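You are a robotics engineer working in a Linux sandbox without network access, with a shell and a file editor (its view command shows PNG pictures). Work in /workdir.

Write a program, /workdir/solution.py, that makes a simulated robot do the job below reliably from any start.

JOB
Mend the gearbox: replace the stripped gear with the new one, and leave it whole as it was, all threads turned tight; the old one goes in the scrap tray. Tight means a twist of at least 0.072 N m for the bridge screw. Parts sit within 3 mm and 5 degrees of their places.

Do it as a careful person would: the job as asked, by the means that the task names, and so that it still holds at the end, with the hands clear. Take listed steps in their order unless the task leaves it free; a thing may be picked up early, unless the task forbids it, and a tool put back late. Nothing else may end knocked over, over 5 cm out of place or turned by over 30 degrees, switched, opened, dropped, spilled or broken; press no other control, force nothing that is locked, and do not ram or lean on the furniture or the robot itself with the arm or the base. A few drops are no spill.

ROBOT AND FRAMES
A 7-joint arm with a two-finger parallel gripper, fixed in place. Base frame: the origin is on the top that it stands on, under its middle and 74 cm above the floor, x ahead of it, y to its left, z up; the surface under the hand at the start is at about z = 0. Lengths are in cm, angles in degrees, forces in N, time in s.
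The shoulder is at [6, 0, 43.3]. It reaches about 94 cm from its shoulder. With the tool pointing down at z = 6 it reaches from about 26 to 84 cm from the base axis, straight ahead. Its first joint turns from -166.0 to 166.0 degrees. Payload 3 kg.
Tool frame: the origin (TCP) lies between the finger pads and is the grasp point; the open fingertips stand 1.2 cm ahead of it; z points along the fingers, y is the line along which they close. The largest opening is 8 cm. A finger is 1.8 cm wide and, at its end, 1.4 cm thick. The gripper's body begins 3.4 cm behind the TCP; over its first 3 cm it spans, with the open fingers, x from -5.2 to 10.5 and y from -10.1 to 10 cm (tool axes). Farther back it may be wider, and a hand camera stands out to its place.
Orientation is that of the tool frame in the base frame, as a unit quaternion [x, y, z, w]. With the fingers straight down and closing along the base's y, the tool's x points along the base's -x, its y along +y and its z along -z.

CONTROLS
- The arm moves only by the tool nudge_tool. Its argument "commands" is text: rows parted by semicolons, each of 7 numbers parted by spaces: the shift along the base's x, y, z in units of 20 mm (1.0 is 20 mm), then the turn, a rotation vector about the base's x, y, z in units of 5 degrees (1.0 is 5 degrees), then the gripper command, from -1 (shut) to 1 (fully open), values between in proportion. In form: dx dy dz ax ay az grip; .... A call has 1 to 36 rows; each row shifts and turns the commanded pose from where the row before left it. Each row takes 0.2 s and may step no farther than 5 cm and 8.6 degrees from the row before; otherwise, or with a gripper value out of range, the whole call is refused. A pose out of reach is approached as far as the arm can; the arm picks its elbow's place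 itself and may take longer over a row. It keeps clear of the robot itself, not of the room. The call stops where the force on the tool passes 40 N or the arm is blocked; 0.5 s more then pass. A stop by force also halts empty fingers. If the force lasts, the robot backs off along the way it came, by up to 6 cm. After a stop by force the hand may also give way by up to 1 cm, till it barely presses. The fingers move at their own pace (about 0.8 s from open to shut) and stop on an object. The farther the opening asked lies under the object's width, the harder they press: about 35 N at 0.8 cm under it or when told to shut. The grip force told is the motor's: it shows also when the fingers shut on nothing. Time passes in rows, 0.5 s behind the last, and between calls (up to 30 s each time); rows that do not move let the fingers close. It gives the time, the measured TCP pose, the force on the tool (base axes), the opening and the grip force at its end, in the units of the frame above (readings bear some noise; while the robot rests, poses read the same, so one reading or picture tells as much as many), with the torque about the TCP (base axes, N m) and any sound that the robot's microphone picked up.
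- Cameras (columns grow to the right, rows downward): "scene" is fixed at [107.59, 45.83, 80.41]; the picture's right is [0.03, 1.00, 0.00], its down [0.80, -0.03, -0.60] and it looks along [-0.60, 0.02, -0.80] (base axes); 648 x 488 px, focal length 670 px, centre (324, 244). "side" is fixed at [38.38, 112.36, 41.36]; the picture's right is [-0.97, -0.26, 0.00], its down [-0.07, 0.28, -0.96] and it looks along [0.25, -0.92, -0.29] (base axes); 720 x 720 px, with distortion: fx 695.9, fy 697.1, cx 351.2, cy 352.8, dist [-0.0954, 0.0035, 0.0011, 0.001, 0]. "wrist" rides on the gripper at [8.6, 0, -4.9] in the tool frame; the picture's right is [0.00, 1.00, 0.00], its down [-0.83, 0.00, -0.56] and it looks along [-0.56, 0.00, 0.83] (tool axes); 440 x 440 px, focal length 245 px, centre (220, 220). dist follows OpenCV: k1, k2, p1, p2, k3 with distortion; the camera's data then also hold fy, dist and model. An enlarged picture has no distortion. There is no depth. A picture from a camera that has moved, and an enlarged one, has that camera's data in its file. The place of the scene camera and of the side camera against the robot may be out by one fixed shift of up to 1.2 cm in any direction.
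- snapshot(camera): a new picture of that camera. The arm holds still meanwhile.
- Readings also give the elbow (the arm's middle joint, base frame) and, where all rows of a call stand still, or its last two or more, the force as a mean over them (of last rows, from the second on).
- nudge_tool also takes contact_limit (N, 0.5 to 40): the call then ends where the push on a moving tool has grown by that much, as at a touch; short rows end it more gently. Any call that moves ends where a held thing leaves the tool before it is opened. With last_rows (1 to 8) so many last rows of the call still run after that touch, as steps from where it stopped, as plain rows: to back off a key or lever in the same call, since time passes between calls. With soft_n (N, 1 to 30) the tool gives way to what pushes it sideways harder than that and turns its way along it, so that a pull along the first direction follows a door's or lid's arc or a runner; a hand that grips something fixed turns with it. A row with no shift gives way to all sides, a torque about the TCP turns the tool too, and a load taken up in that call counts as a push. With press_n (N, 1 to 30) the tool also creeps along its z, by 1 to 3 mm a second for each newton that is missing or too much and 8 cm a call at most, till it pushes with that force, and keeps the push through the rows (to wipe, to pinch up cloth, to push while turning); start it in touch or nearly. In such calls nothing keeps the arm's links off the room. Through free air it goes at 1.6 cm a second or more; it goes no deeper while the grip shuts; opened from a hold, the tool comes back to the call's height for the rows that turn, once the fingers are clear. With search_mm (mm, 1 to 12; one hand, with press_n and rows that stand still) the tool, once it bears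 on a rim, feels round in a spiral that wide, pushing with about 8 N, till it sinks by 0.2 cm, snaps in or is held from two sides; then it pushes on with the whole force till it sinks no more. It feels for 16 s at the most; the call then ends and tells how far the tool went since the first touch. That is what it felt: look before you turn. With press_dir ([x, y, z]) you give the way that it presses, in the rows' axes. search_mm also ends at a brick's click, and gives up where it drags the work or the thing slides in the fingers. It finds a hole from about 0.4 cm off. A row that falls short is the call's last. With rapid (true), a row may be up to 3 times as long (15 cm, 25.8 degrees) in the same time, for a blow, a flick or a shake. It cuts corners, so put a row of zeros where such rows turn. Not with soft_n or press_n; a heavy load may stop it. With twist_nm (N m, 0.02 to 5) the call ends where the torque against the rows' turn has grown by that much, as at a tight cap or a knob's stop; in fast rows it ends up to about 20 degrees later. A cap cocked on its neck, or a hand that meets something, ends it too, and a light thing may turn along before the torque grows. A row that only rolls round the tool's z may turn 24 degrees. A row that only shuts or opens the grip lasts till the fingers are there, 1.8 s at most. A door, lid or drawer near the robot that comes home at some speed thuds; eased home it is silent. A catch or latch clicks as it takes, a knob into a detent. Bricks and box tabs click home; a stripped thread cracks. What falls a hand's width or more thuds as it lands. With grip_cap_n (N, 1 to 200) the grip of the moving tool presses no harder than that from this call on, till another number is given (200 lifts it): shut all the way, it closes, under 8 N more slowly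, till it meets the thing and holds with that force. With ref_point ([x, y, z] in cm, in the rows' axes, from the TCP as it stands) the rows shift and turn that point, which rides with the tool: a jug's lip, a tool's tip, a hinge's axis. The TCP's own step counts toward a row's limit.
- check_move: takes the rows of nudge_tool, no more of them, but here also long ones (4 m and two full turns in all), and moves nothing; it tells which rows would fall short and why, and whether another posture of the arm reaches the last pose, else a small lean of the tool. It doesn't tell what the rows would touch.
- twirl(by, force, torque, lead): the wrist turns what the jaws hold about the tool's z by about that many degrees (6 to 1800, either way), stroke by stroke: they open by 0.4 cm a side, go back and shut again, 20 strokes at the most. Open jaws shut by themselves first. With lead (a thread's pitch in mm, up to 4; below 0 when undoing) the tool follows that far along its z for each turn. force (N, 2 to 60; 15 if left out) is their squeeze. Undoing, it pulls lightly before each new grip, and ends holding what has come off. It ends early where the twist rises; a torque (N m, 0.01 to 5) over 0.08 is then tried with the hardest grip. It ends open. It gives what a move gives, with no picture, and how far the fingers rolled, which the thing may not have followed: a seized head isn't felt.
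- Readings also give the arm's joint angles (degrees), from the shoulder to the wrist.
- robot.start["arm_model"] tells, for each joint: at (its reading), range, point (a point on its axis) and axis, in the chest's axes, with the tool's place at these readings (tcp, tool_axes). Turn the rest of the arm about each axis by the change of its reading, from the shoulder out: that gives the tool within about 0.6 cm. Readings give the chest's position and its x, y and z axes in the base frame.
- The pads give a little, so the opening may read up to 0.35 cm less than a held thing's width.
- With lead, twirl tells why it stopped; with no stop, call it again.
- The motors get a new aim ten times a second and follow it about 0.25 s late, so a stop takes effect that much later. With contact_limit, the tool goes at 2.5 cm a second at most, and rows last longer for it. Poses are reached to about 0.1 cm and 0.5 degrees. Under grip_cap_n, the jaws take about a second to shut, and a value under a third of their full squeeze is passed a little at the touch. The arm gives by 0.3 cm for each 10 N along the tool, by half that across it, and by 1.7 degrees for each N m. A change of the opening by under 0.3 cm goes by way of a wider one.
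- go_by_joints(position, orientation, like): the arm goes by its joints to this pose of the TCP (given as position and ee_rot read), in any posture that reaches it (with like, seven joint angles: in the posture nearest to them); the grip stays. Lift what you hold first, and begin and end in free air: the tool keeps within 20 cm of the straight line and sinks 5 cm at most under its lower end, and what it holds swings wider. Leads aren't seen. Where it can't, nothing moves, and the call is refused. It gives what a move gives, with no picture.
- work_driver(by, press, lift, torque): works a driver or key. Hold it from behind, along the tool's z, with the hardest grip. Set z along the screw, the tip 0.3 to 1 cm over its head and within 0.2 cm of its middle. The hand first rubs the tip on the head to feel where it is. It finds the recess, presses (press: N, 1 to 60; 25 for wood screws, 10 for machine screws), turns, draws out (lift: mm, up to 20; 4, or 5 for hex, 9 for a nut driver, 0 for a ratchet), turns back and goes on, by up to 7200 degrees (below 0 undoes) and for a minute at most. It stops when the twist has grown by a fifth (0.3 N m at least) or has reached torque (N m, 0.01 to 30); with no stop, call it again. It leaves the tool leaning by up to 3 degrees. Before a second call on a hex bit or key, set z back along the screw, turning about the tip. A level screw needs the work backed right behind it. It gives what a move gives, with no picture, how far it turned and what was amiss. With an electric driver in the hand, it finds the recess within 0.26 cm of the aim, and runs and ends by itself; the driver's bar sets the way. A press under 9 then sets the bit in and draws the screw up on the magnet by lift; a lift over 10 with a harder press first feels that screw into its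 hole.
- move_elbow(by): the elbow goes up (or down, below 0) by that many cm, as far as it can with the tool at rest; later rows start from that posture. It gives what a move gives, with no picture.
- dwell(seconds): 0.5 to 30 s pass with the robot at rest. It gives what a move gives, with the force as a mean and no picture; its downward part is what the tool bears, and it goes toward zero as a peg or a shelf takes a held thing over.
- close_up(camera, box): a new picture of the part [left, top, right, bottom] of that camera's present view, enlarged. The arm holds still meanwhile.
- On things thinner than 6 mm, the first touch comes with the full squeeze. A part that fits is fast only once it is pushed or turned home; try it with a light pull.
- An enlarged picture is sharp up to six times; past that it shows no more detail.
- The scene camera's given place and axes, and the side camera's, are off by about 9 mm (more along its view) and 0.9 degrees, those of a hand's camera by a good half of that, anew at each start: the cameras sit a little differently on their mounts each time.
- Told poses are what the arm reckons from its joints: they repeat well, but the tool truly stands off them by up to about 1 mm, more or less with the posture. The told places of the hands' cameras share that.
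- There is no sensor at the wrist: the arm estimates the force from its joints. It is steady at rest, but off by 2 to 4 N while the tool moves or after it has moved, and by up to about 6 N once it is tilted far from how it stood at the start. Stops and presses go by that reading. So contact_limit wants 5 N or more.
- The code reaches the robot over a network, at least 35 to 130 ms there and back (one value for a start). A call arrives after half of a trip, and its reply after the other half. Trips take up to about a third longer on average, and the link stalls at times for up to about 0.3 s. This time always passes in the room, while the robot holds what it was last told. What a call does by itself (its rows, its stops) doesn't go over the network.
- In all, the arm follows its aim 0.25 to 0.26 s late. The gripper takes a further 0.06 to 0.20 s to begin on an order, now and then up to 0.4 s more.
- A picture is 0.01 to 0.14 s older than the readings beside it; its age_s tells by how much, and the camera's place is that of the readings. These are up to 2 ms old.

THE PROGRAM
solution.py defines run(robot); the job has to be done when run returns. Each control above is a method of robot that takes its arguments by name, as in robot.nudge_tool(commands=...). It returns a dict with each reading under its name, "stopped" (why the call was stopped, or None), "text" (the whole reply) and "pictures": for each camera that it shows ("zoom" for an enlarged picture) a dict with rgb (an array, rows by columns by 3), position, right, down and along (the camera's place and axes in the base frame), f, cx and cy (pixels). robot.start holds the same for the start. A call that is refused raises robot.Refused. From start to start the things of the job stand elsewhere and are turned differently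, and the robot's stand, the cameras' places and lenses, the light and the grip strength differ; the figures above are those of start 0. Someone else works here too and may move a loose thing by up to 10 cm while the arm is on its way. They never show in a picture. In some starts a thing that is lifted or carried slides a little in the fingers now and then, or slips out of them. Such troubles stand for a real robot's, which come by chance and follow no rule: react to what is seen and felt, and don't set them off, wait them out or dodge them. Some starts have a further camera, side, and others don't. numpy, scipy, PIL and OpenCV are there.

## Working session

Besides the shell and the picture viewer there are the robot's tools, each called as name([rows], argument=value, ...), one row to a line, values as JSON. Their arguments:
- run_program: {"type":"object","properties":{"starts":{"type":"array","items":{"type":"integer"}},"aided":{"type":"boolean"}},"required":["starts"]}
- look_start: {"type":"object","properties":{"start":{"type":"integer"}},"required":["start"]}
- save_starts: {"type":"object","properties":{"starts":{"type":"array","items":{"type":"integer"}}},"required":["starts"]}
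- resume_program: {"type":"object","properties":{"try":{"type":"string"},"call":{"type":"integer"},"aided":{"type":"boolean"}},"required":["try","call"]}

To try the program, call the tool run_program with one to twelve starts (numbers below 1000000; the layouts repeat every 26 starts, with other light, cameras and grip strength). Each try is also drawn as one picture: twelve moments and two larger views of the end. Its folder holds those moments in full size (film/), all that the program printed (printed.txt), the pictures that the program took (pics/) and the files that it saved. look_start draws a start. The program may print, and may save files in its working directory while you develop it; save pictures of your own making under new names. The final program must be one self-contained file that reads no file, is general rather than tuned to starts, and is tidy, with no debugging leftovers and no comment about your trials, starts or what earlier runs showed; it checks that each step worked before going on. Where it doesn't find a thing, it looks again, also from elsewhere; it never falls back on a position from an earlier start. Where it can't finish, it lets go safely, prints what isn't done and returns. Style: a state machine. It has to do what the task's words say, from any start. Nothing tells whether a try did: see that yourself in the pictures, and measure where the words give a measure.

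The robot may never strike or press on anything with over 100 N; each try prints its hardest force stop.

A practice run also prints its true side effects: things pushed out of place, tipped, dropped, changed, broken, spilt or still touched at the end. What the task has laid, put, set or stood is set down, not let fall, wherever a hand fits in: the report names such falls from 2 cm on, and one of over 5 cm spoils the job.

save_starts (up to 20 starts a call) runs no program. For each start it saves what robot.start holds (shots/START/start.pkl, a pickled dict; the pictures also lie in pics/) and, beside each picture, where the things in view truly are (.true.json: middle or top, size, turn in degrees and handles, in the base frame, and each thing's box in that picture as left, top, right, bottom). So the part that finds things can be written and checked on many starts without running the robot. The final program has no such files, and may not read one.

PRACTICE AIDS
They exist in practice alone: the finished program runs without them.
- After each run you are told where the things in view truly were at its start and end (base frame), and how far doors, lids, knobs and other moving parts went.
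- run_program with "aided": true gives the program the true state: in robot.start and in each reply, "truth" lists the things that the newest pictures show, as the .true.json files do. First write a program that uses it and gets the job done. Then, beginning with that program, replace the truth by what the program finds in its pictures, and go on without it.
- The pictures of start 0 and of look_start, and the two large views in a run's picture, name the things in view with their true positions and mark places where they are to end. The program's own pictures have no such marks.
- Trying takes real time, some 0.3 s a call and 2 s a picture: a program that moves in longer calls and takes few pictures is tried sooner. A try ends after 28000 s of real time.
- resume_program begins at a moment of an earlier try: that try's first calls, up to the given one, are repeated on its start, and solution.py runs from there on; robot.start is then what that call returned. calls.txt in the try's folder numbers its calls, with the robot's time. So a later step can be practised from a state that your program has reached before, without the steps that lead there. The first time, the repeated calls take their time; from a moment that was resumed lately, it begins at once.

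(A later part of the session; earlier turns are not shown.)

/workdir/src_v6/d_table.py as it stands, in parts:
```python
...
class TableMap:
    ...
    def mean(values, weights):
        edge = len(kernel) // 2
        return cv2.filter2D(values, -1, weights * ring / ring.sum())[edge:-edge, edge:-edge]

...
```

```bash
cd /workdir && python - <<'E'
import re,glob,ast,numpy as np
out=[]
for d in sorted(glob.glob('runs/078_*')):
    L=[l for l in open(d+'/log.txt') if ' M[' in l]
    for i,l in enumerate(L):
        if re.match(r'\d+ tighten_screws/tighten t',l) and 'press_head' in L[i-1] and 'STOP' not in L[i-1]:
            M=[ast.literal_eval(re.search(r' M(\[.*?\])',x).group(1)) for x in (L[i-1],l,L[i+1])]
            out.append((M[0][2],M[1][2],M[2][2]))
o=np.array(out); print(len(o),o.mean(0),o.std(0))
for n,v in (('twist-lifted',o[:,1]-o[:,2]),('twist-pressed',o[:,1]-o[:,0])): print(n,v.mean(),v.std()/len(v)**.5)
E
ls -t dev | head -80; ls *.py *.md *.txt 2>/dev/null; grep -il "twist\|torque" runs/*/printed.txt | head -40
```

```text
72 [ 0.06861111  0.07583333 -0.01777778] [0.11879377 0.12256234 0.12577783]
twist-lifted 0.09361111111111112 0.011329972192828218
twist-pressed 0.007222222222222223 0.013948790577443918
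spy.py
t9.py
b1.py
s5.py
s4.py
s3.py
s2.py
s1.py
pk.sh
t23.py
moved.py
t22.py
multi.py
r.sh
t21.py
lib.py
x2.py
t20.py
m1.py
x1.py
o.png
t13.py
m1.png
t12.py
screws.py
ed.py
t11.py
t10.py
resume.py
src_034
t8.py
summ.py
show.sh
t7.py
t6.py
t5.py
t4.py
t3.py
t2.py
mounts.pkl
t1.py
vis.py
base2.py
base.py
m2.png
mont.py
solution.py
solution_077.py
runs/005_start0/printed.txt
runs/008_start0/printed.txt
runs/009_start0/printed.txt
runs/011_start3/printed.txt
runs/018_start0/printed.txt
runs/020_start0/printed.txt
```

```bash
cd /workdir && ls runs | head -60 | tr '\n' ' '; for r in 018_start0 020_start0 019_start0; do echo "=== $r"; cut -c1-260 runs/$r/printed.txt | head -70; done
```

```text
003_start0 004_start0 005_start0 006_start0 007_start0 008_start0 009_start0 010_start1 010_start2 010_start3 010_start4 010_start5 010_start6 011_start3 012_start3 013_start3 014_start3 015_start0 016_start0 017_start0 018_start0 019_start3 020_start0 021_start0 022_start0 023_start0 024_start0 025_start0 026_start0 027_start0 027_start1 027_start10 027_start11 027_start2 027_start3 027_start4 027_start5 027_start6 027_start7 027_start8 027_start9 028_start12 028_start13 028_start14 028_start15 028_start16 028_start17 028_start18 028_start19 028_start20 028_start21 028_start22 028_start23 029_start24 029_start25 030_start12 030_start24 031_start24 031_start3 032_start0 === 018_start0
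over [51.58, 53.58, 27.05] op 3.16 F [1.4, -0.2, -1.7] Mz -0.12 j7 -12.0 [135.0, 135.0] None None
STOP stopped in row 13: the force on the tool changed by as much as was asked; the commanded pose now lies on the row's line, as far along as the tool got
touch [51.6, 53.68, 26.28] op 3.15 F [0.9, -1.1, -0.5] Mz -0.1 j7 -12.0 [135.0, 135.0] stopped in row 13: the force on the tool changed b None
press [51.72, 53.81, 26.27] op 3.15 F [-0.1, -0.4, 11.8] Mz -0.08 j7 -12.0 [135.0, 135.0] None None
turn 0.06 [52.19, 53.53, 26.18] op 3.15 F [-0.6, 0.5, 0.9] Mz -0.04 j7 17.0 [135.0, 128.0] stopped in row 33: the torque grew by the amount a None
      [52.23, 53.5, 26.18] op 3.15 F [-0.4, 0.0, 0.3] Mz -0.02 j7 16.9 [135.0, 128.0] None None
turn 0.06 [52.3, 53.57, 26.17] op 3.15 F [0.1, 0.7, -0.1] Mz -0.01 j7 18.2 [135.0, 127.0] stopped in row 3: the torque grew by the amount as None
      [52.3, 53.57, 26.17] op 3.15 F [0.0, 0.6, -0.1] Mz -0.03 j7 18.2 [135.0, 127.0] None None
turn 0.1 [52.62, 53.49, 26.17] op 3.15 F [0.3, -0.1, -0.4] Mz -0.07 j7 30.6 [135.0, 115.0] stopped in row 14: the torque grew by the amount a None
      [52.61, 53.5, 26.17] op 3.15 F [0.4, -0.2, -0.7] Mz -0.09 j7 30.6 [135.0, 115.0] None None
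turn 0.1 [52.71, 53.55, 26.17] op 3.15 F [-0.3, 0.1, -0.5] Mz -0.09 j7 35.7 [135.0, 110.0] stopped in row 7: the torque grew by the amount as None
      [52.71, 53.56, 26.17] op 3.15 F [-0.4, -0.3, -0.6] Mz -0.09 j7 35.7 [135.0, 110.0] None None
turn 0.15 [53.02, 53.55, 26.16] op 3.15 F [-1.4, 0.5, -0.2] Mz -0.02 j7 39.0 [135.0, 107.0] stopped in row 6: the torque grew by the amount as None
      [53.02, 53.54, 26.16] op 3.15 F [-1.2, 0.7, -0.8] Mz -0.04 j7 39.1 [135.0, 107.0] None None
turn 0.15 [53.13, 53.62, 26.15] op 3.15 F [-1.1, 0.5, -0.3] Mz -0.04 j7 40.2 [135.0, 106.0] stopped in row 3: the torque grew by the amount as None
      [53.14, 53.62, 26.15] op 3.15 F [-1.4, 0.3, -0.8] Mz -0.03 j7 40.2 [135.0, 106.0] None None
turn 0.2 [53.39, 53.48, 26.15] op 3.15 F [-0.7, 0.0, -0.1] Mz -0.04 j7 45.6 [135.0, 101.0] stopped in row 7: the torque grew by the amount as None
      [53.37, 53.49, 26.15] op 3.15 F [-0.2, -0.2, -0.9] Mz -0.05 j7 45.7 [135.0, 101.0] None None
turn 0.25 [53.58, 53.58, 26.14] op 3.15 F [-0.6, -0.2, -0.4] Mz 0.01 j7 47.0 [135.0, 100.0] stopped in row 3: the torque grew by the amount as None
      [53.6, 53.57, 26.14] op 3.15 F [-0.8, -0.5, -0.4] Mz -0.03 j7 46.9 [135.0, 100.0] None None
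turn 0.3 [53.9, 53.57, 26.08] op 3.15 F [-1.1, 0.2, 0.0] Mz 0.05 j7 49.0 [135.0, 98.0] stopped in row 4: the torque grew by the amount as None
      [53.9, 53.56, 26.08] op 3.15 F [-1.1, 0.2, -0.5] Mz 0.03 j7 49.0 [135.0, 98.0] None None
turn 0.4 [54.04, 53.54, 26.1] op 3.15 F [0.6, -0.1, 0.5] Mz 0.15 j7 52.3 [135.0, 95.0] stopped in row 5: the torque grew by the amount as None
      [54.04, 53.54, 26.1] op 3.15 F [0.6, 0.0, 0.3] Mz 0.14 j7 52.3 [135.0, 95.0] None None
turn 0.5 [54.2, 52.37, 26.05] op 3.15 F [-0.4, 0.4, 0.3] Mz 0.06 j7 78.0 [135.0, 68.0] stopped in row 30: the torque grew by the amount a None
      [54.19, 52.37, 26.05] op 3.15 F [-0.5, 0.3, 0.2] Mz 0.04 j7 78.0 [135.0, 68.0] None None
=== 020_start0
down [51.63, 53.63, 26.27] F [0.2, -0.4, 2.4] j7 -12.2 135.0 None []
engage [51.92, 53.59, 26.16] F [-0.1, 1.0, 2.2] j7 16.4 130.0 None []
down [51.95, 53.57, 26.16] F [-0.6, 0.5, 4.4] j7 16.3 130.0 None []
turn 0.05 [52.2, 53.37, 26.16] F [0.5, -0.1, 0.1] j7 30.6 113.0 stopped in row 26: the torque grew by th []
turn 0.072 [52.02, 53.52, 26.17] F [-0.7, 0.8, -0.2] j7 20.0 126.0 stopped in row 17: the torque grew by th []
turn 0.1 [52.15, 53.41, 26.19] F [-0.5, -0.2, -0.3] j7 31.7 114.0 stopped in row 24: the torque grew by th []
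turn 0.072 [51.91, 53.54, 26.19] F [1.2, -0.4, -0.2] j7 12.7 133.0 stopped in row 12: the torque grew by th []
turn 0.12 [52.05, 53.44, 26.18] F [-0.5, 0.0, -0.1] j7 19.4 126.0 stopped in row 16: the torque grew by th []
turn 0.15 [52.13, 53.43, 26.18] F [0.0, -0.2, 0.1] j7 24.8 121.0 stopped in row 20: the torque grew by th []
turn 0.15 [52.12, 53.39, 26.2] F [0.1, 0.3, -0.8] j7 33.1 113.0 stopped in row 25: the torque grew by th []
turn 0.2 [52.19, 53.31, 26.17] F [-0.2, 0.3, -1.0] j7 39.3 106.0 stopped in row 29: the torque grew by th []
turn 0.2 [52.03, 53.49, 26.19] F [-0.3, 0.2, 1.1] j7 27.7 119.0 stopped in row 21: the torque grew by th []
turn 0.25 [52.19, 53.17, 26.18] F [-0.1, 0.4, 1.2] j7 63.3 82.0 stopped in row 10: the torque grew by th []
turn 0.3 [52.15, 53.05, 26.18] F [0.5, -0.9, 0.2] j7 67.6 77.0 stopped in row 14: the torque grew by th []
=== 019_start0cut: runs/019_start0/printed.txt: No such file or directory
```

```bash
cd /workdir && for r in 021_start0 022_start0 023_start0 024_start0 025_start0 026_start0 031_start3 032_start0 033*; do echo "=== $r"; cut -c1-200 runs/$r/printed.txt 2>/dev/null| head -34; done | head -230
```

```text
=== 021_start0
touch | time: 12.3 | position: [62.89, 41.79, 9.23] | wrist_force: [-2.0, -1.0, 3.9] | moment: [-0.1, 0.15, -0.05] | opening: 1.82 | grip_force: 0.1
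twirl | time: 78.1 | position: [62.87, 41.88, 9.43] | wrist_force: [-0.2, -0.7, -0.5] | mean force: [-0.39, -0.53, -0.62] | moment: [0.02, -0.02, 0.0] | opening: 1.5 | grip_force: 0.1 | fingers rolled
twirl | time: 148.4 | position: [62.85, 41.77, 9.63] | wrist_force: [0.0, -0.4, -0.6] | mean force: [0.02, -0.6, -0.65] | moment: [0.05, -0.1, -0.11] | opening: 1.5 | grip_force: 0.0 | fingers rolled:
twirl | time: 178.4 | position: [62.86, 41.77, 10.21] | wrist_force: [0.6, -0.7, -0.8] | moment: [-0.01, 0.03, -0.11] | opening: 0.77 | grip_force: 28.7 | fingers rolled: -350.0 | strokes: 3 | stopped
     T steel pinion [60.0, 44.7, 5.8] 135.0 0 [4.2, 7.3]
     T new gear [73.4, 45.5, 1.6] 70.0 0 [0.0, 3.1]
     T brass gear [54.6, 50.1, 6.3] 135.0 0 [5.3, 7.3]
     T bridge plate [57.3, 47.4, 7.7] 135.0 0 [7.4, 8.0]
     T bridge screw [62.9, 41.8, 8.6] 137.0 0 [7.8, 9.4]
     T bridge screw [51.7, 53.0, 7.6] 135.0 0 [6.9, 8.4]
     T stripped gear [57.1, 47.2, 5.8] 135.0 0 [4.2, 7.3]
   STOP stopped in row 9: the force on the tool changed by as much as was asked; the commanded pose now lies on the row's line, as far along as the tool got
lower | time: 180.7 | position: [62.85, 41.79, 9.72] | wrist_force: [0.3, -0.8, 0.3] | moment: [0.0, -0.03, -0.08] | opening: 0.79 | grip_force: 29.2 | stopped in row 9: the force on the tool changed 
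     T steel pinion [60.0, 44.7, 5.8] 135.0 0 [4.2, 7.3]
     T new gear [73.4, 45.5, 1.6] 70.0 0 [0.0, 3.1]
     T brass gear [54.6, 50.1, 6.3] 135.0 0 [5.3, 7.3]
     T bridge plate [57.3, 47.4, 7.7] 135.0 0 [7.4, 8.0]
     T bridge screw [62.9, 41.8, 8.1] 137.0 0 [7.3, 8.9]
     T bridge screw [51.7, 53.0, 7.6] 135.0 0 [6.9, 8.4]
     T stripped gear [57.1, 47.2, 5.8] 135.0 0 [4.2, 7.3]
open | time: 182.1 | position: [62.86, 41.79, 9.71] | wrist_force: [0.4, -0.3, 0.0] | mean force: [0.41, -0.46, 0.0] | moment: [-0.04, -0.03, -0.09] | opening: 1.99 | grip_force: 0.1
     T steel pinion [60.0, 44.7, 5.8] 135.0 0 [4.2, 7.3]
     T new gear [73.4, 45.5, 1.6] 70.0 0 [0.0, 3.1]
     T brass gear [54.6, 50.1, 6.3] 135.0 0 [5.3, 7.3]
     T bridge plate [57.3, 47.4, 7.7] 135.0 0 [7.4, 8.0]
     T bridge screw [62.9, 41.8, 8.1] 137.0 0 [7.3, 8.9]
     T bridge screw [51.7, 53.0, 7.6] 135.0 0 [6.9, 8.4]
     T stripped gear [57.1, 47.2, 5.8] 135.0 0 [4.2, 7.3]
   STOP reach
   STOP stopped in row 17: the force on the tool changed by as much as was asked; the commanded pose now lies on the row's line, as far along as the tool got
touch | time: 192.3 | position: [51.68, 52.95, 9.25] | wrist_force: [-0.7, -0.5, 0.8] | moment: [0.02, -0.04, -0.07] | opening: 1.78 | grip_force: 0.0 | stopped in row 17: the force on the tool change
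twirl | time: 266.2 | position: [51.68, 52.93, 9.54] | wrist_force: [0.2, -0.5, -0.3] | mean force: [0.41, -0.47, -0.25] | moment: [0.05, 0.0, -0.03] | opening: 1.44 | grip_force: 0.0 | fingers rolled
twirl | time: 337.8 | position: [51.67, 52.98, 9.81] | wrist_force: [0.1, -0.1, 0.7] | mean force: [0.11, -0.14, 0.84] | moment: [-0.02, -0.02, -0.06] | opening: 1.44 | grip_force: 0.0 | fingers rolle
twirl | time: 380.2 | position: [51.65, 52.93, 10.42] | wrist_force: [-0.3, 0.0, -0.3] | moment: [-0.15, -0.13, -0.11] | opening: 0.74 | grip_force: 28.2 | fingers rolled: -540.0 | strokes: 4 | stoppe
=== 022_start0
2.75 times; it has an f, cx and cy of its own
roll -310 j7 -191.8 -> 88.4
grip | time: 397.8 | position: [57.29, 47.45, 8.74] | wrist_force: [0.0, -0.4, -0.4] | mean force: [0.41, -0.77, -0.39] | moment: [-0.14, -0.09, -0.06] | opening: 2.35 | grip_force: 35.1
     T steel pinion [60.0, 44.7, 5.8] 135.0 0 [4.2, 7.3]
     T new gear [73.4, 45.5, 1.6] 70.0 0 [0.0, 3.1]
     T brass gear [54.6, 50.1, 6.3] 135.0 0 [5.3, 7.3]
     T bridge plate [57.3, 47.4, 7.7] 135.0 0 [7.4, 8.0]
     T bridge screw [62.9, 41.8, 8.1] 137.0 0 [7.3, 8.9]
     T bridge screw [51.7, 53.0, 8.1] -69.0 0 [7.3, 8.9]
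     T stripped gear [57.1, 47.2, 5.8] 135.0 0 [4.2, 7.3]
lift | time: 399.6 | position: [57.29, 47.46, 10.2] | wrist_force: [-0.1, 0.3, -1.1] | moment: [-0.05, -0.07, -0.12] | opening: 2.35 | grip_force: 35.2
     T steel pinion [60.0, 44.7, 5.8] 135.0 0 [4.2, 7.3]
     T new gear [73.4, 45.5, 1.6] 70.0 0 [0.0, 3.1]
     T brass gear [54.6, 50.1, 6.3] 135.0 0 [5.3, 7.3]
     T bridge plate [57.3, 47.4, 9.2] 135.0 4 [8.2, 10.1]
     T bridge screw [62.9, 41.8, 9.6] 137.0 4 [8.8, 10.4]
     T bridge screw [51.7, 53.0, 8.6] -69.0 4 [7.7, 9.4]
     T stripped gear [57.1, 47.2, 5.8] 135.0 0 [4.2, 7.3]
lift | time: 401.0 | position: [57.32, 47.41, 12.25] | wrist_force: [0.1, 0.0, -0.7] | moment: [0.04, 0.01, -0.05] | opening: 2.35 | grip_force: 34.8
     T steel pinion [60.0, 44.7, 5.8] 135.0 0 [4.2, 7.3]
     T new gear [73.4, 45.5, 1.6] 70.0 0 [0.0, 3.1]
     T brass gear [54.6, 50.1, 6.3] 135.0 0 [5.3, 7.3]
     T bridge plate [57.3, 47.4, 11.2] 135.0 4 [10.3, 12.1]
     T bridge screw [62.9, 41.8, 11.7] 137.0 4 [10.9, 12.5]
     T bridge screw [51.8, 52.9, 10.6] -69.0 4 [9.8, 11.4]
     T stripped gear [57.1, 47.2, 5.8] 135.0 0 [4.2, 7.3]
     T steel pinion [60.0, 44.7, 5.8] 135.0 0 [4.2, 7.3]
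     T new gear [73.4, 45.5, 1.6] 70.0 0 [0.0, 3.1]
     T brass gear [54.6, 50.1, 6.3] 135.0 0 [5.3, 7.3]
     T bridge plate [42.4, 38.2, 1.5] 135.0 4 [0.6, 2.4]
     T bridge screw [47.9, 32.6, 2.0] 137.0 4 [1.2, 2.8]
     T bridge screw [36.8, 43.8, 0.9] -69.0 4 [0.1, 1.7]
     T stripped gear [57.1, 47.2, 5.8] 135.0 0 [4.2, 7.3]
   STOP stopped in row 12: the force on the tool changed by as much as was asked; the commanded pose now lies on the row's line, as far along as the tool got
=== 023_start0
grip brass | time: 426.5 | position: [54.56, 50.09, 7.49] | wrist_force: [-0.4, -0.7, 0.0] | mean force: [-0.27, -0.71, -0.04] | moment: [0.14, -0.03, -0.12] | opening: 2.16 | grip_force: 35.1
     T steel pinion [60.0, 44.7, 5.8] 135.0 0 [4.2, 7.3]
     T new gear [73.4, 45.5, 1.6] 70.0 0 [0.0, 3.1]
     T brass gear [54.6, 50.1, 6.3] 135.0 0 [5.3, 7.3]
     T stripped gear [57.1, 47.2, 5.8] 135.0 0 [4.2, 7.3]
lift | time: 428.9 | position: [54.57, 50.11, 11.12] | wrist_force: [0.8, -0.6, -2.4] | moment: [0.18, -0.03, -0.09] | opening: 2.16 | grip_force: 35.4
     T steel pinion [60.0, 44.7, 5.8] 135.0 0 [4.2, 7.3]
     T new gear [73.4, 45.5, 1.6] 70.0 0 [0.0, 3.1]
     T brass gear [54.6, 50.1, 9.9] 135.0 0 [8.9, 10.9]
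     T stripped gear [57.1, 47.2, 5.8] 135.0 0 [4.2, 7.3]
   STOP stopped in row 4: the force on the tool changed by as much as was asked; the commanded pose now lies on the row's line, as far along as the tool got
down | time: 433.5 | position: [45.51, 44.18, 2.74] | wrist_force: [0.1, -1.4, -2.0] | moment: [0.06, -0.04, -0.06] | opening: 2.16 | grip_force: 35.0 | stopped in row 4: the force on the tool changed
     T steel pinion [60.0, 44.7, 5.8] 135.0 0 [4.2, 7.3]
     T new gear [73.4, 45.5, 1.6] 70.0 0 [0.0, 3.1]
     T brass gear [45.5, 44.2, 1.0] 135.0 0 [0.0, 2.0]
     T stripped gear [57.1, 47.2, 5.8] 135.0 0 [4.2, 7.3]
     T steel pinion [60.0, 44.7, 5.8] 135.0 0 [4.2, 7.3]
     T new gear [73.4, 45.5, 1.6] 70.0 0 [0.0, 3.1]
     T brass gear [45.5, 44.2, 1.0] 135.0 0 [0.0, 2.0]
     T stripped gear [57.1, 47.2, 5.8] 135.0 0 [4.2, 7.3]
   STOP stopped in row 1: the force on the tool passed its limit at 40 N (the readings are from after the stop); the commanded pose is now the measured one
grip old | time: 444.8 | position: [57.31, 47.4, 7.65] | wrist_force: [-0.2, -0.6, 0.9] | mean force: [-0.09, -0.46, -0.11] | moment: [-0.1, 0.12, -0.05] | opening: 1.5 | grip_force: 35.2 | stops so f
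     T steel pinion [60.0, 44.7, 5.8] 135.0 0 [4.2, 7.3]
     T new gear [73.4, 45.5, 1.6] 70.0 0 [0.0, 3.1]
     T brass gear [45.5, 44.2, 1.0] 135.0 0 [0.0, 2.0]
     T stripped gear [57.1, 47.2, 5.8] 135.0 0 [4.2, 7.3]
lift | time: 447.8 | position: [57.31, 47.43, 12.41] | wrist_force: [0.2, 0.3, -1.5] | moment: [-0.11, 0.0, -0.15] | opening: 1.5 | grip_force: 35.6 | stops so far: 1, the hardest at 40 N
     T steel pinion [60.0, 44.7, 5.8] 135.0 0 [4.2, 7.3]
     T new gear [73.4, 45.5, 1.6] 70.0 0 [0.0, 3.1]
     T brass gear [45.5, 44.2, 1.0] 135.0 0 [0.0, 2.0]
     T stripped gear [57.1, 47.3, 10.5] 135.0 0 [9.0, 12.1]
   STOP stopped in row 6: the force on the tool changed by as much as was asked; the commanded pose now lies on the row's line, as far along as the tool got
down | time: 453.5 | position: [63.32, 29.6, 3.87] | wrist_force: [0.0, -0.9, 0.2] | moment: [0.09, 0.0, -0.01] | opening: 1.5 | grip_force: 35.5 | stops so far: 1, the hardest at 40 N | stopped in ro
     T steel pinion [60.0, 44.7, 5.8] 135.0 0 [4.2, 7.3]
=== 024_start0
roll -101 j7 76.1 -> 118.6
0 would fall short: row 1 (row 1: joint 7 at its end (1 is at the shoulder); short by 15.4 cm and 0.0 degrees; no clear posture reaches the last pose from here)
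5 would fall short: row 1 (row 1: joint 7 at its end (1 is at the shoulder); short by 15.3 cm and 5.0 degrees; no clear posture reaches the last pose from here)
10 would fall short: row 1 (row 1: joint 2, 7 at its end (1 is at the shoulder); short by 13.6 cm and 9.0 degrees; no clear posture reaches the last pose from here)
15 would fall short: row 1 (row 1: joint 7 at its end (1 is at the shoulder); short by 13.4 cm and 12.0 degrees; another posture of the arm reaches the last pose)
20 would fall short: row 1 (row 1: joint 7 at its end (1 is at the shoulder); short by 9.3 cm and 11.0 degrees; another posture of the arm reaches the last pose)
25 every row is in reach
[ 0.28347319  0.19136543 -0.93969262]
     T new gear [73.4, 45.5, 1.6] 70.0 0 [0.0, 3.1]
   STOP reach
   STOP reach
   STOP reach
   STOP reach
at | time: 474.1 | position: [72.87, 45.46, 7.61] | wrist_force: [-1.4, -0.9, -1.5] | moment: [0.23, -0.19, -0.16] | opening: 3.6 | grip_force: 0.0 | out of reach, approached as far as the arm can: ro
[67.2, 92.2, -62.9, 58.5, 88.0, 47.7, 119.0]
     T new gear [73.4, 45.5, 1.6] 70.0 0 [0.0, 3.1]
grip | time: 476.3 | position: [72.87, 45.46, 7.58] | wrist_force: [-1.6, -1.0, -1.3] | mean force: [-1.52, -0.88, -1.27] | moment: [0.22, -0.19, -0.17] | opening: 0.0 | grip_force: 27.2 | stops so fa
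     T new gear [73.4, 45.5, 1.6] 70.0 0 [0.0, 3.1]
     T new gear [73.4, 45.5, 1.6] 70.0 0 [0.0, 3.1]
     T new gear [73.4, 45.5, 1.6] 70.0 0 [0.0, 3.1]
down | time: 483.3 | position: [70.17, 39.58, 7.13] | wrist_force: [-0.4, -1.3, -0.6] | moment: [0.17, -0.08, -0.12] | opening: 0.0 | grip_force: 26.9 | stops so far: 1, the hardest at 40 N
     T new gear [73.4, 45.5, 1.6] 70.0 0 [0.0, 3.1]
     T new gear [73.4, 45.5, 1.6] 70.0 0 [0.0, 3.1]
=== 025_start0
roll 259 j7 76.1 -> -157.3
0 would fall short: row 1 (row 1: the arm is stretched; short by 3.8 cm and 0.0 degrees; no clear posture reaches the last pose from here)
5 would fall short: row 1 (row 1: the arm is stretched; short by 2.1 cm and 1.0 degrees; no clear posture reaches the last pose from here)
10 every row is in reach
15 every row is in reach
20 every row is in reach
25 every row is in reach
[ 0.28347319  0.19136543 -0.93969262]
     T new gear [73.4, 45.5, 1.6] 70.0 0 [0.0, 3.1]
at | time: 475.5 | position: [73.09, 45.28, 3.73] | wrist_force: [-1.0, -0.9, -0.4] | moment: [0.14, -0.19, -0.1] | opening: 3.6 | grip_force: 0.0 | stops so far: 1, the hardest at 40 N
[17.1, 83.6, 28.8, 53.4, -47.0, 31.7, -160.1]
     T new gear [73.4, 45.5, 1.6] 70.0 0 [0.0, 3.1]
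grip | time: 477.7 | position: [73.07, 45.29, 3.7] | wrist_force: [-1.1, -0.9, -0.4] | mean force: [-1.23, -0.81, -0.37] | moment: [0.15, -0.21, -0.1] | opening: 1.46 | grip_force: 34.8 | stops so far
     T new gear [73.4, 45.5, 1.6] 69.0 0 [0.0, 3.1]
     T new gear [73.5, 45.4, 4.6] 69.0 0 [3.0, 6.1]
     T new gear [70.8, 39.6, 4.6] 69.0 0 [3.0, 6.2]
   STOP stopped in row 11: the force on the tool changed by as much as was asked; the commanded pose now lies on the row's line, as far along as the tool got
down | time: 484.7 | position: [70.45, 39.38, 3.68] | wrist_force: [-0.6, -1.4, 0.4] | moment: [0.21, -0.05, -0.11] | opening: 1.46 | grip_force: 34.6 | stops so far: 1, the hardest at 40 N | stopped 
     T new gear [70.8, 39.6, 1.6] 69.0 0 [0.0, 3.1]
     T new gear [70.8, 39.6, 1.6] 69.0 0 [0.0, 3.1]
=== 026_start0
grip | time: 496.0 | position: [70.57, 39.43, 3.68] | wrist_force: [0.0, -0.1, -0.1] | mean force: [-0.08, -0.03, -0.09] | moment: [0.02, -0.08, -0.08] | opening: 1.48 | grip_force: 35.1 | stops so fa
swing -114 [37.0, 54.8, 11.0, 77.9, -24.5, 59.2, -39.1] False
     T steel pinion [60.0, 44.7, 5.8] 135.0 0 [4.2, 7.3]
     T new gear [57.3, 47.4, 10.2] -45.0 0 [8.6, 11.7]
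     T brass gear [45.5, 44.2, 1.0] 135.0 0 [0.0, 2.0]
   STOP stopped in row 31: the force on the tool changed by as much as was asked; the commanded pose now lies on the row's line, as far along as the tool got
insert new | time: 513.3 | position: [57.25, 47.68, 7.86] | wrist_force: [-0.3, -0.1, 1.3] | moment: [-0.09, -0.15, -0.07] | opening: 1.47 | grip_force: 34.9 | stops so far: 1, the hardest at 40 N | s
   probe | time: 514.6 | position: [57.25, 47.68, 7.86] | wrist_force: [-1.8, -1.6, 5.3] | mean force: [-1.9, -1.64, 5.35] | moment: [-0.15, -0.11, -0.1] | opening: 1.47 | grip_force: 35.0 | stops so 
     T steel pinion [60.0, 44.7, 5.8] 135.0 0 [4.2, 7.3]
     T new gear [57.3, 47.4, 5.8] -45.0 0 [4.2, 7.3]
     T brass gear [45.5, 44.2, 1.0] 135.0 0 [0.0, 2.0]
     T steel pinion [60.0, 44.7, 5.8] 135.0 0 [4.2, 7.3]
     T new gear [57.3, 47.4, 5.8] -45.0 0 [4.2, 7.3]
     T brass gear [45.5, 44.2, 1.0] 135.0 0 [0.0, 2.0]
roll -143 j7 -44.2 -> 82.8
   STOP stopped in row 5: the force on the tool passed its limit at 40 N (the readings are from after the stop); the commanded pose is now the measured one
grip brass | time: 526.9 | position: [45.47, 44.14, 2.16] | wrist_force: [0.8, -1.0, -0.3] | mean force: [0.82, -0.95, -0.41] | moment: [0.11, 0.08, -0.06] | opening: 2.16 | grip_force: 35.1 | stops s
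     T steel pinion [60.0, 44.7, 5.8] 135.0 0 [4.2, 7.3]
     T new gear [57.3, 47.4, 5.8] -45.0 0 [4.2, 7.3]
     T brass gear [54.6, 50.0, 9.7] 135.0 0 [8.7, 10.7]
   STOP stopped in row 24: the force on the tool changed by as much as was asked; the commanded pose now lies on the row's line, as far along as the tool got
insert brass | time: 538.6 | position: [54.6, 50.08, 7.46] | wrist_force: [-0.4, -0.9, 0.0] | moment: [0.03, 0.06, 0.0] | opening: 2.16 | grip_force: 35.5 | stops so far: 2, the hardest at 40 N | stop
   probe | time: 540.0 | position: [54.57, 50.08, 7.46] | wrist_force: [0.1, 0.3, 3.7] | mean force: [0.57, -0.07, 3.13] | moment: [0.01, 0.08, -0.03] | opening: 2.16 | grip_force: 35.1 | stops so far
     T steel pinion [60.0, 44.7, 5.8] 135.0 0 [4.2, 7.3]
     T new gear [57.3, 47.4, 5.8] -45.0 0 [4.2, 7.3]
     T brass gear [54.6, 50.1, 6.3] 135.0 0 [5.3, 7.3]
     T steel pinion [60.0, 44.7, 5.8] 135.0 0 [4.2, 7.3]
     T new gear [57.3, 47.4, 5.8] -45.0 0 [4.2, 7.3]
     T brass gear [54.6, 50.1, 6.3] 135.0 0 [5.3, 7.3]
grip bridge | time: 548.6 | position: [42.41, 38.16, 1.34] | wrist_force: [-0.6, 0.4, -0.4] | mean force: [0.0, 0.44, 0.07] | moment: [-0.1, -0.09, 0.02] | opening: 2.35 | grip_force: 35.0 | stops so 
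     T steel pinion [60.0, 44.7, 5.8] 135.0 0 [4.2, 7.3]
     T new gear [57.3, 47.4, 5.8] -45.0 0 [4.2, 7.3]
     T brass gear [54.6, 50.1, 6.3] 135.0 0 [5.3, 7.3]
     T bridge plate [57.2, 47.4, 8.9] 135.0 0 [8.6, 9.2]
=== 031_start3
pinch [48.68 34.78  0.  ] 0.76 20.5
pinch [48.64 34.75  0.  ] 0.76 20.1
0 True [0.13 0.06 9.35] [2.4 0.  1.5] 0.79 back True [-0.    0.01  9.28] (56.0, 0, [6.9, 8.5]) 10.7
1 True [0.12 0.02 9.33] [ 3.6 -1.7  1. ] 0.79 back True [0.02 0.07 9.29] (-27.0, 0, [7.0, 8.5]) 11.1
2 True [0.07 0.02 9.34] [ 1.7 -2.6  1.9] 0.79 back True [0.06 0.01 9.27] (-110.0, 0, [7.0, 8.6]) 10.9
3 True [ 0.09 -0.02  9.33] [ 4.3 -1.2  2.9] 0.79 back True [-0.02  0.05  9.27] (170.0, 0, [7.1, 8.6]) 11.0
4 True [0.1  0.01 9.34] [ 1.4 -1.4  0.9] 0.79 back True [0.06 0.02 9.31] (86.0, 0, [7.2, 8.7]) 11.1
5 True [ 0.09 -0.01  9.34] [ 4.4 -2.   0.6] 0.83 back True [ 0.06 -0.01  9.29] (1.0, 0, [7.2, 8.8]) 11.0
6 True [0.09 0.   9.33] [ 2.6 -0.9  0.4] 0.83 back True [0.02 0.04 9.29] (-76.0, 0, [7.3, 8.8]) 11.3
7 True [0.09 0.05 9.31] [ 4.2 -0.8  2. ] 0.79 back True [0.09 0.03 9.3 ] (-159.0, 0, [7.3, 8.9]) 10.9
lift [0.03 0.02 9.55] [-0.43 -1.09 -0.58] 0.79 (-159.0, 0, [7.6, 9.2])
(-159.0, 0, [7.3, 8.9])
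pinch [37.49 45.94  0.  ] 0.79 20.3
pinch [37.5  45.95  0.  ] 0.76 20.2
0 True [ 0.04 -0.02  9.4 ] [ 1.1 -1.7  0.7] 0.76 back True [0.   0.01 9.28] (54.0, 0, [6.9, 8.5]) 9.0
1 True [ 0.05 -0.01  9.41] [ 1.9 -1.4 -0.1] 0.79 back True [-0.02  0.03  9.29] (-26.0, 0, [7.0, 8.5]) 8.8
2 True [0.06 0.   9.38] [ 1.2 -2.2  1.7] 0.79 back True [-0.01  0.03  9.33] (-106.0, 0, [7.0, 8.6]) 9.1
3 True [ 0.03 -0.02  9.38] [ 3.3  0.2 -0.9] 0.79 back True [-0.09  0.05  9.31] (172.0, 0, [7.1, 8.6]) 8.9
4 True [ 0.04 -0.03  9.39] [ 3.3 -0.6  2.1] 0.79 back True [-0.01 -0.01  9.36] (89.0, 0, [7.2, 8.7]) 9.1
5 True [ 0.04 -0.04  9.4 ] [ 2.  -0.6  3.3] 0.79 back True [0.03 0.02 9.35] (9.0, 0, [7.2, 8.8]) 8.9
6 True [ 0.05 -0.02  9.38] [ 2.8 -0.7  1.4] 0.83 back True [ 0.   -0.04  9.32] (-74.0, 0, [7.3, 8.8]) 9.3
7 True [0.03 0.01 9.37] [ 0.8 -1.8  2.3] 0.83 back True [0.02 0.01 9.33] (-151.0, 0, [7.3, 8.9]) 8.9
lift [ 0.01 -0.03  9.58] [ 0.2   0.03 -0.29] 0.79 (-150.0, 0, [7.6, 9.2])
(-151.0, 0, [7.3, 8.9])
=== 032_start0
fit_brass_gear: the fingers have missed the brass gear
The gearbox is mended.
t 910.5 calls 608
=== 033*
cal [10. 27. 61.] [ 97.  49. -61. 122.  61.  49.  43.]
high [21. 20. 64.] [  56.   35.   -9.  124.   15.   22. -195.]
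low [ 8. 29. 57.] [ 99.  55. -51. 119.  67.  43.  54.]
high [21. 20. 64.] [  55.   35.   -8.  124.   14.   22. -196.]
low [ 8. 29. 58.] [ 99.  54. -51. 119.  67.  43.  54.]
inspect [36. -8. 53.] [ 153.  -64. -127.  101.  -84.   37. -132.]
355.0 0.0
over [39. -2. 46.] [ 164.  -79. -117.   72.  -70.   69. -148.]
time: 55.7
position: [73.74, 28.22, 13.5]
ee_rot: [0.988, 0.153, -0.001, 0.003]
wrist_force: [-0.7, 0.6, -0.4]
moment: [-0.1, 0.22, 0.08]
opening: 8.0
grip_force: 0.0
```

```bash
cd /workdir && for d in runs/*; do n=$(grep -c -i "twist_nm" $d/solution.py 2>/dev/null); m=$(grep -c "moment" $d/solution.py 2>/dev/null); if [ "${n:-0}" != 0 -o "${m:-0}" != 0 ]; then echo "$d twist=$n moment=$m lines=$(wc -l < $d/printed.txt)"; fi; done | grep -v "^runs/078" | head -40; grep -l "TIGHT_PRESS" runs/*/solution.py | head -3
```

```text
runs/007_start0 twist=0 moment=2 lines=24
runs/008_start0 twist=2 moment=1 lines=15
runs/009_start0 twist=2 moment=1 lines=28
runs/011_start3 twist=2 moment=1 lines=22
runs/013_start3 twist=0 moment=1 lines=25
runs/017_start0 twist=0 moment=1 lines=5
runs/018_start0 twist=1 moment=1 lines=26
runs/020_start0 twist=1 moment=0 lines=14
runs/040_start3 twist=0 moment=3 lines=31
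runs/032_start0/solution.py
runs/032_start12/solution.py
runs/032_start3/solution.py
```

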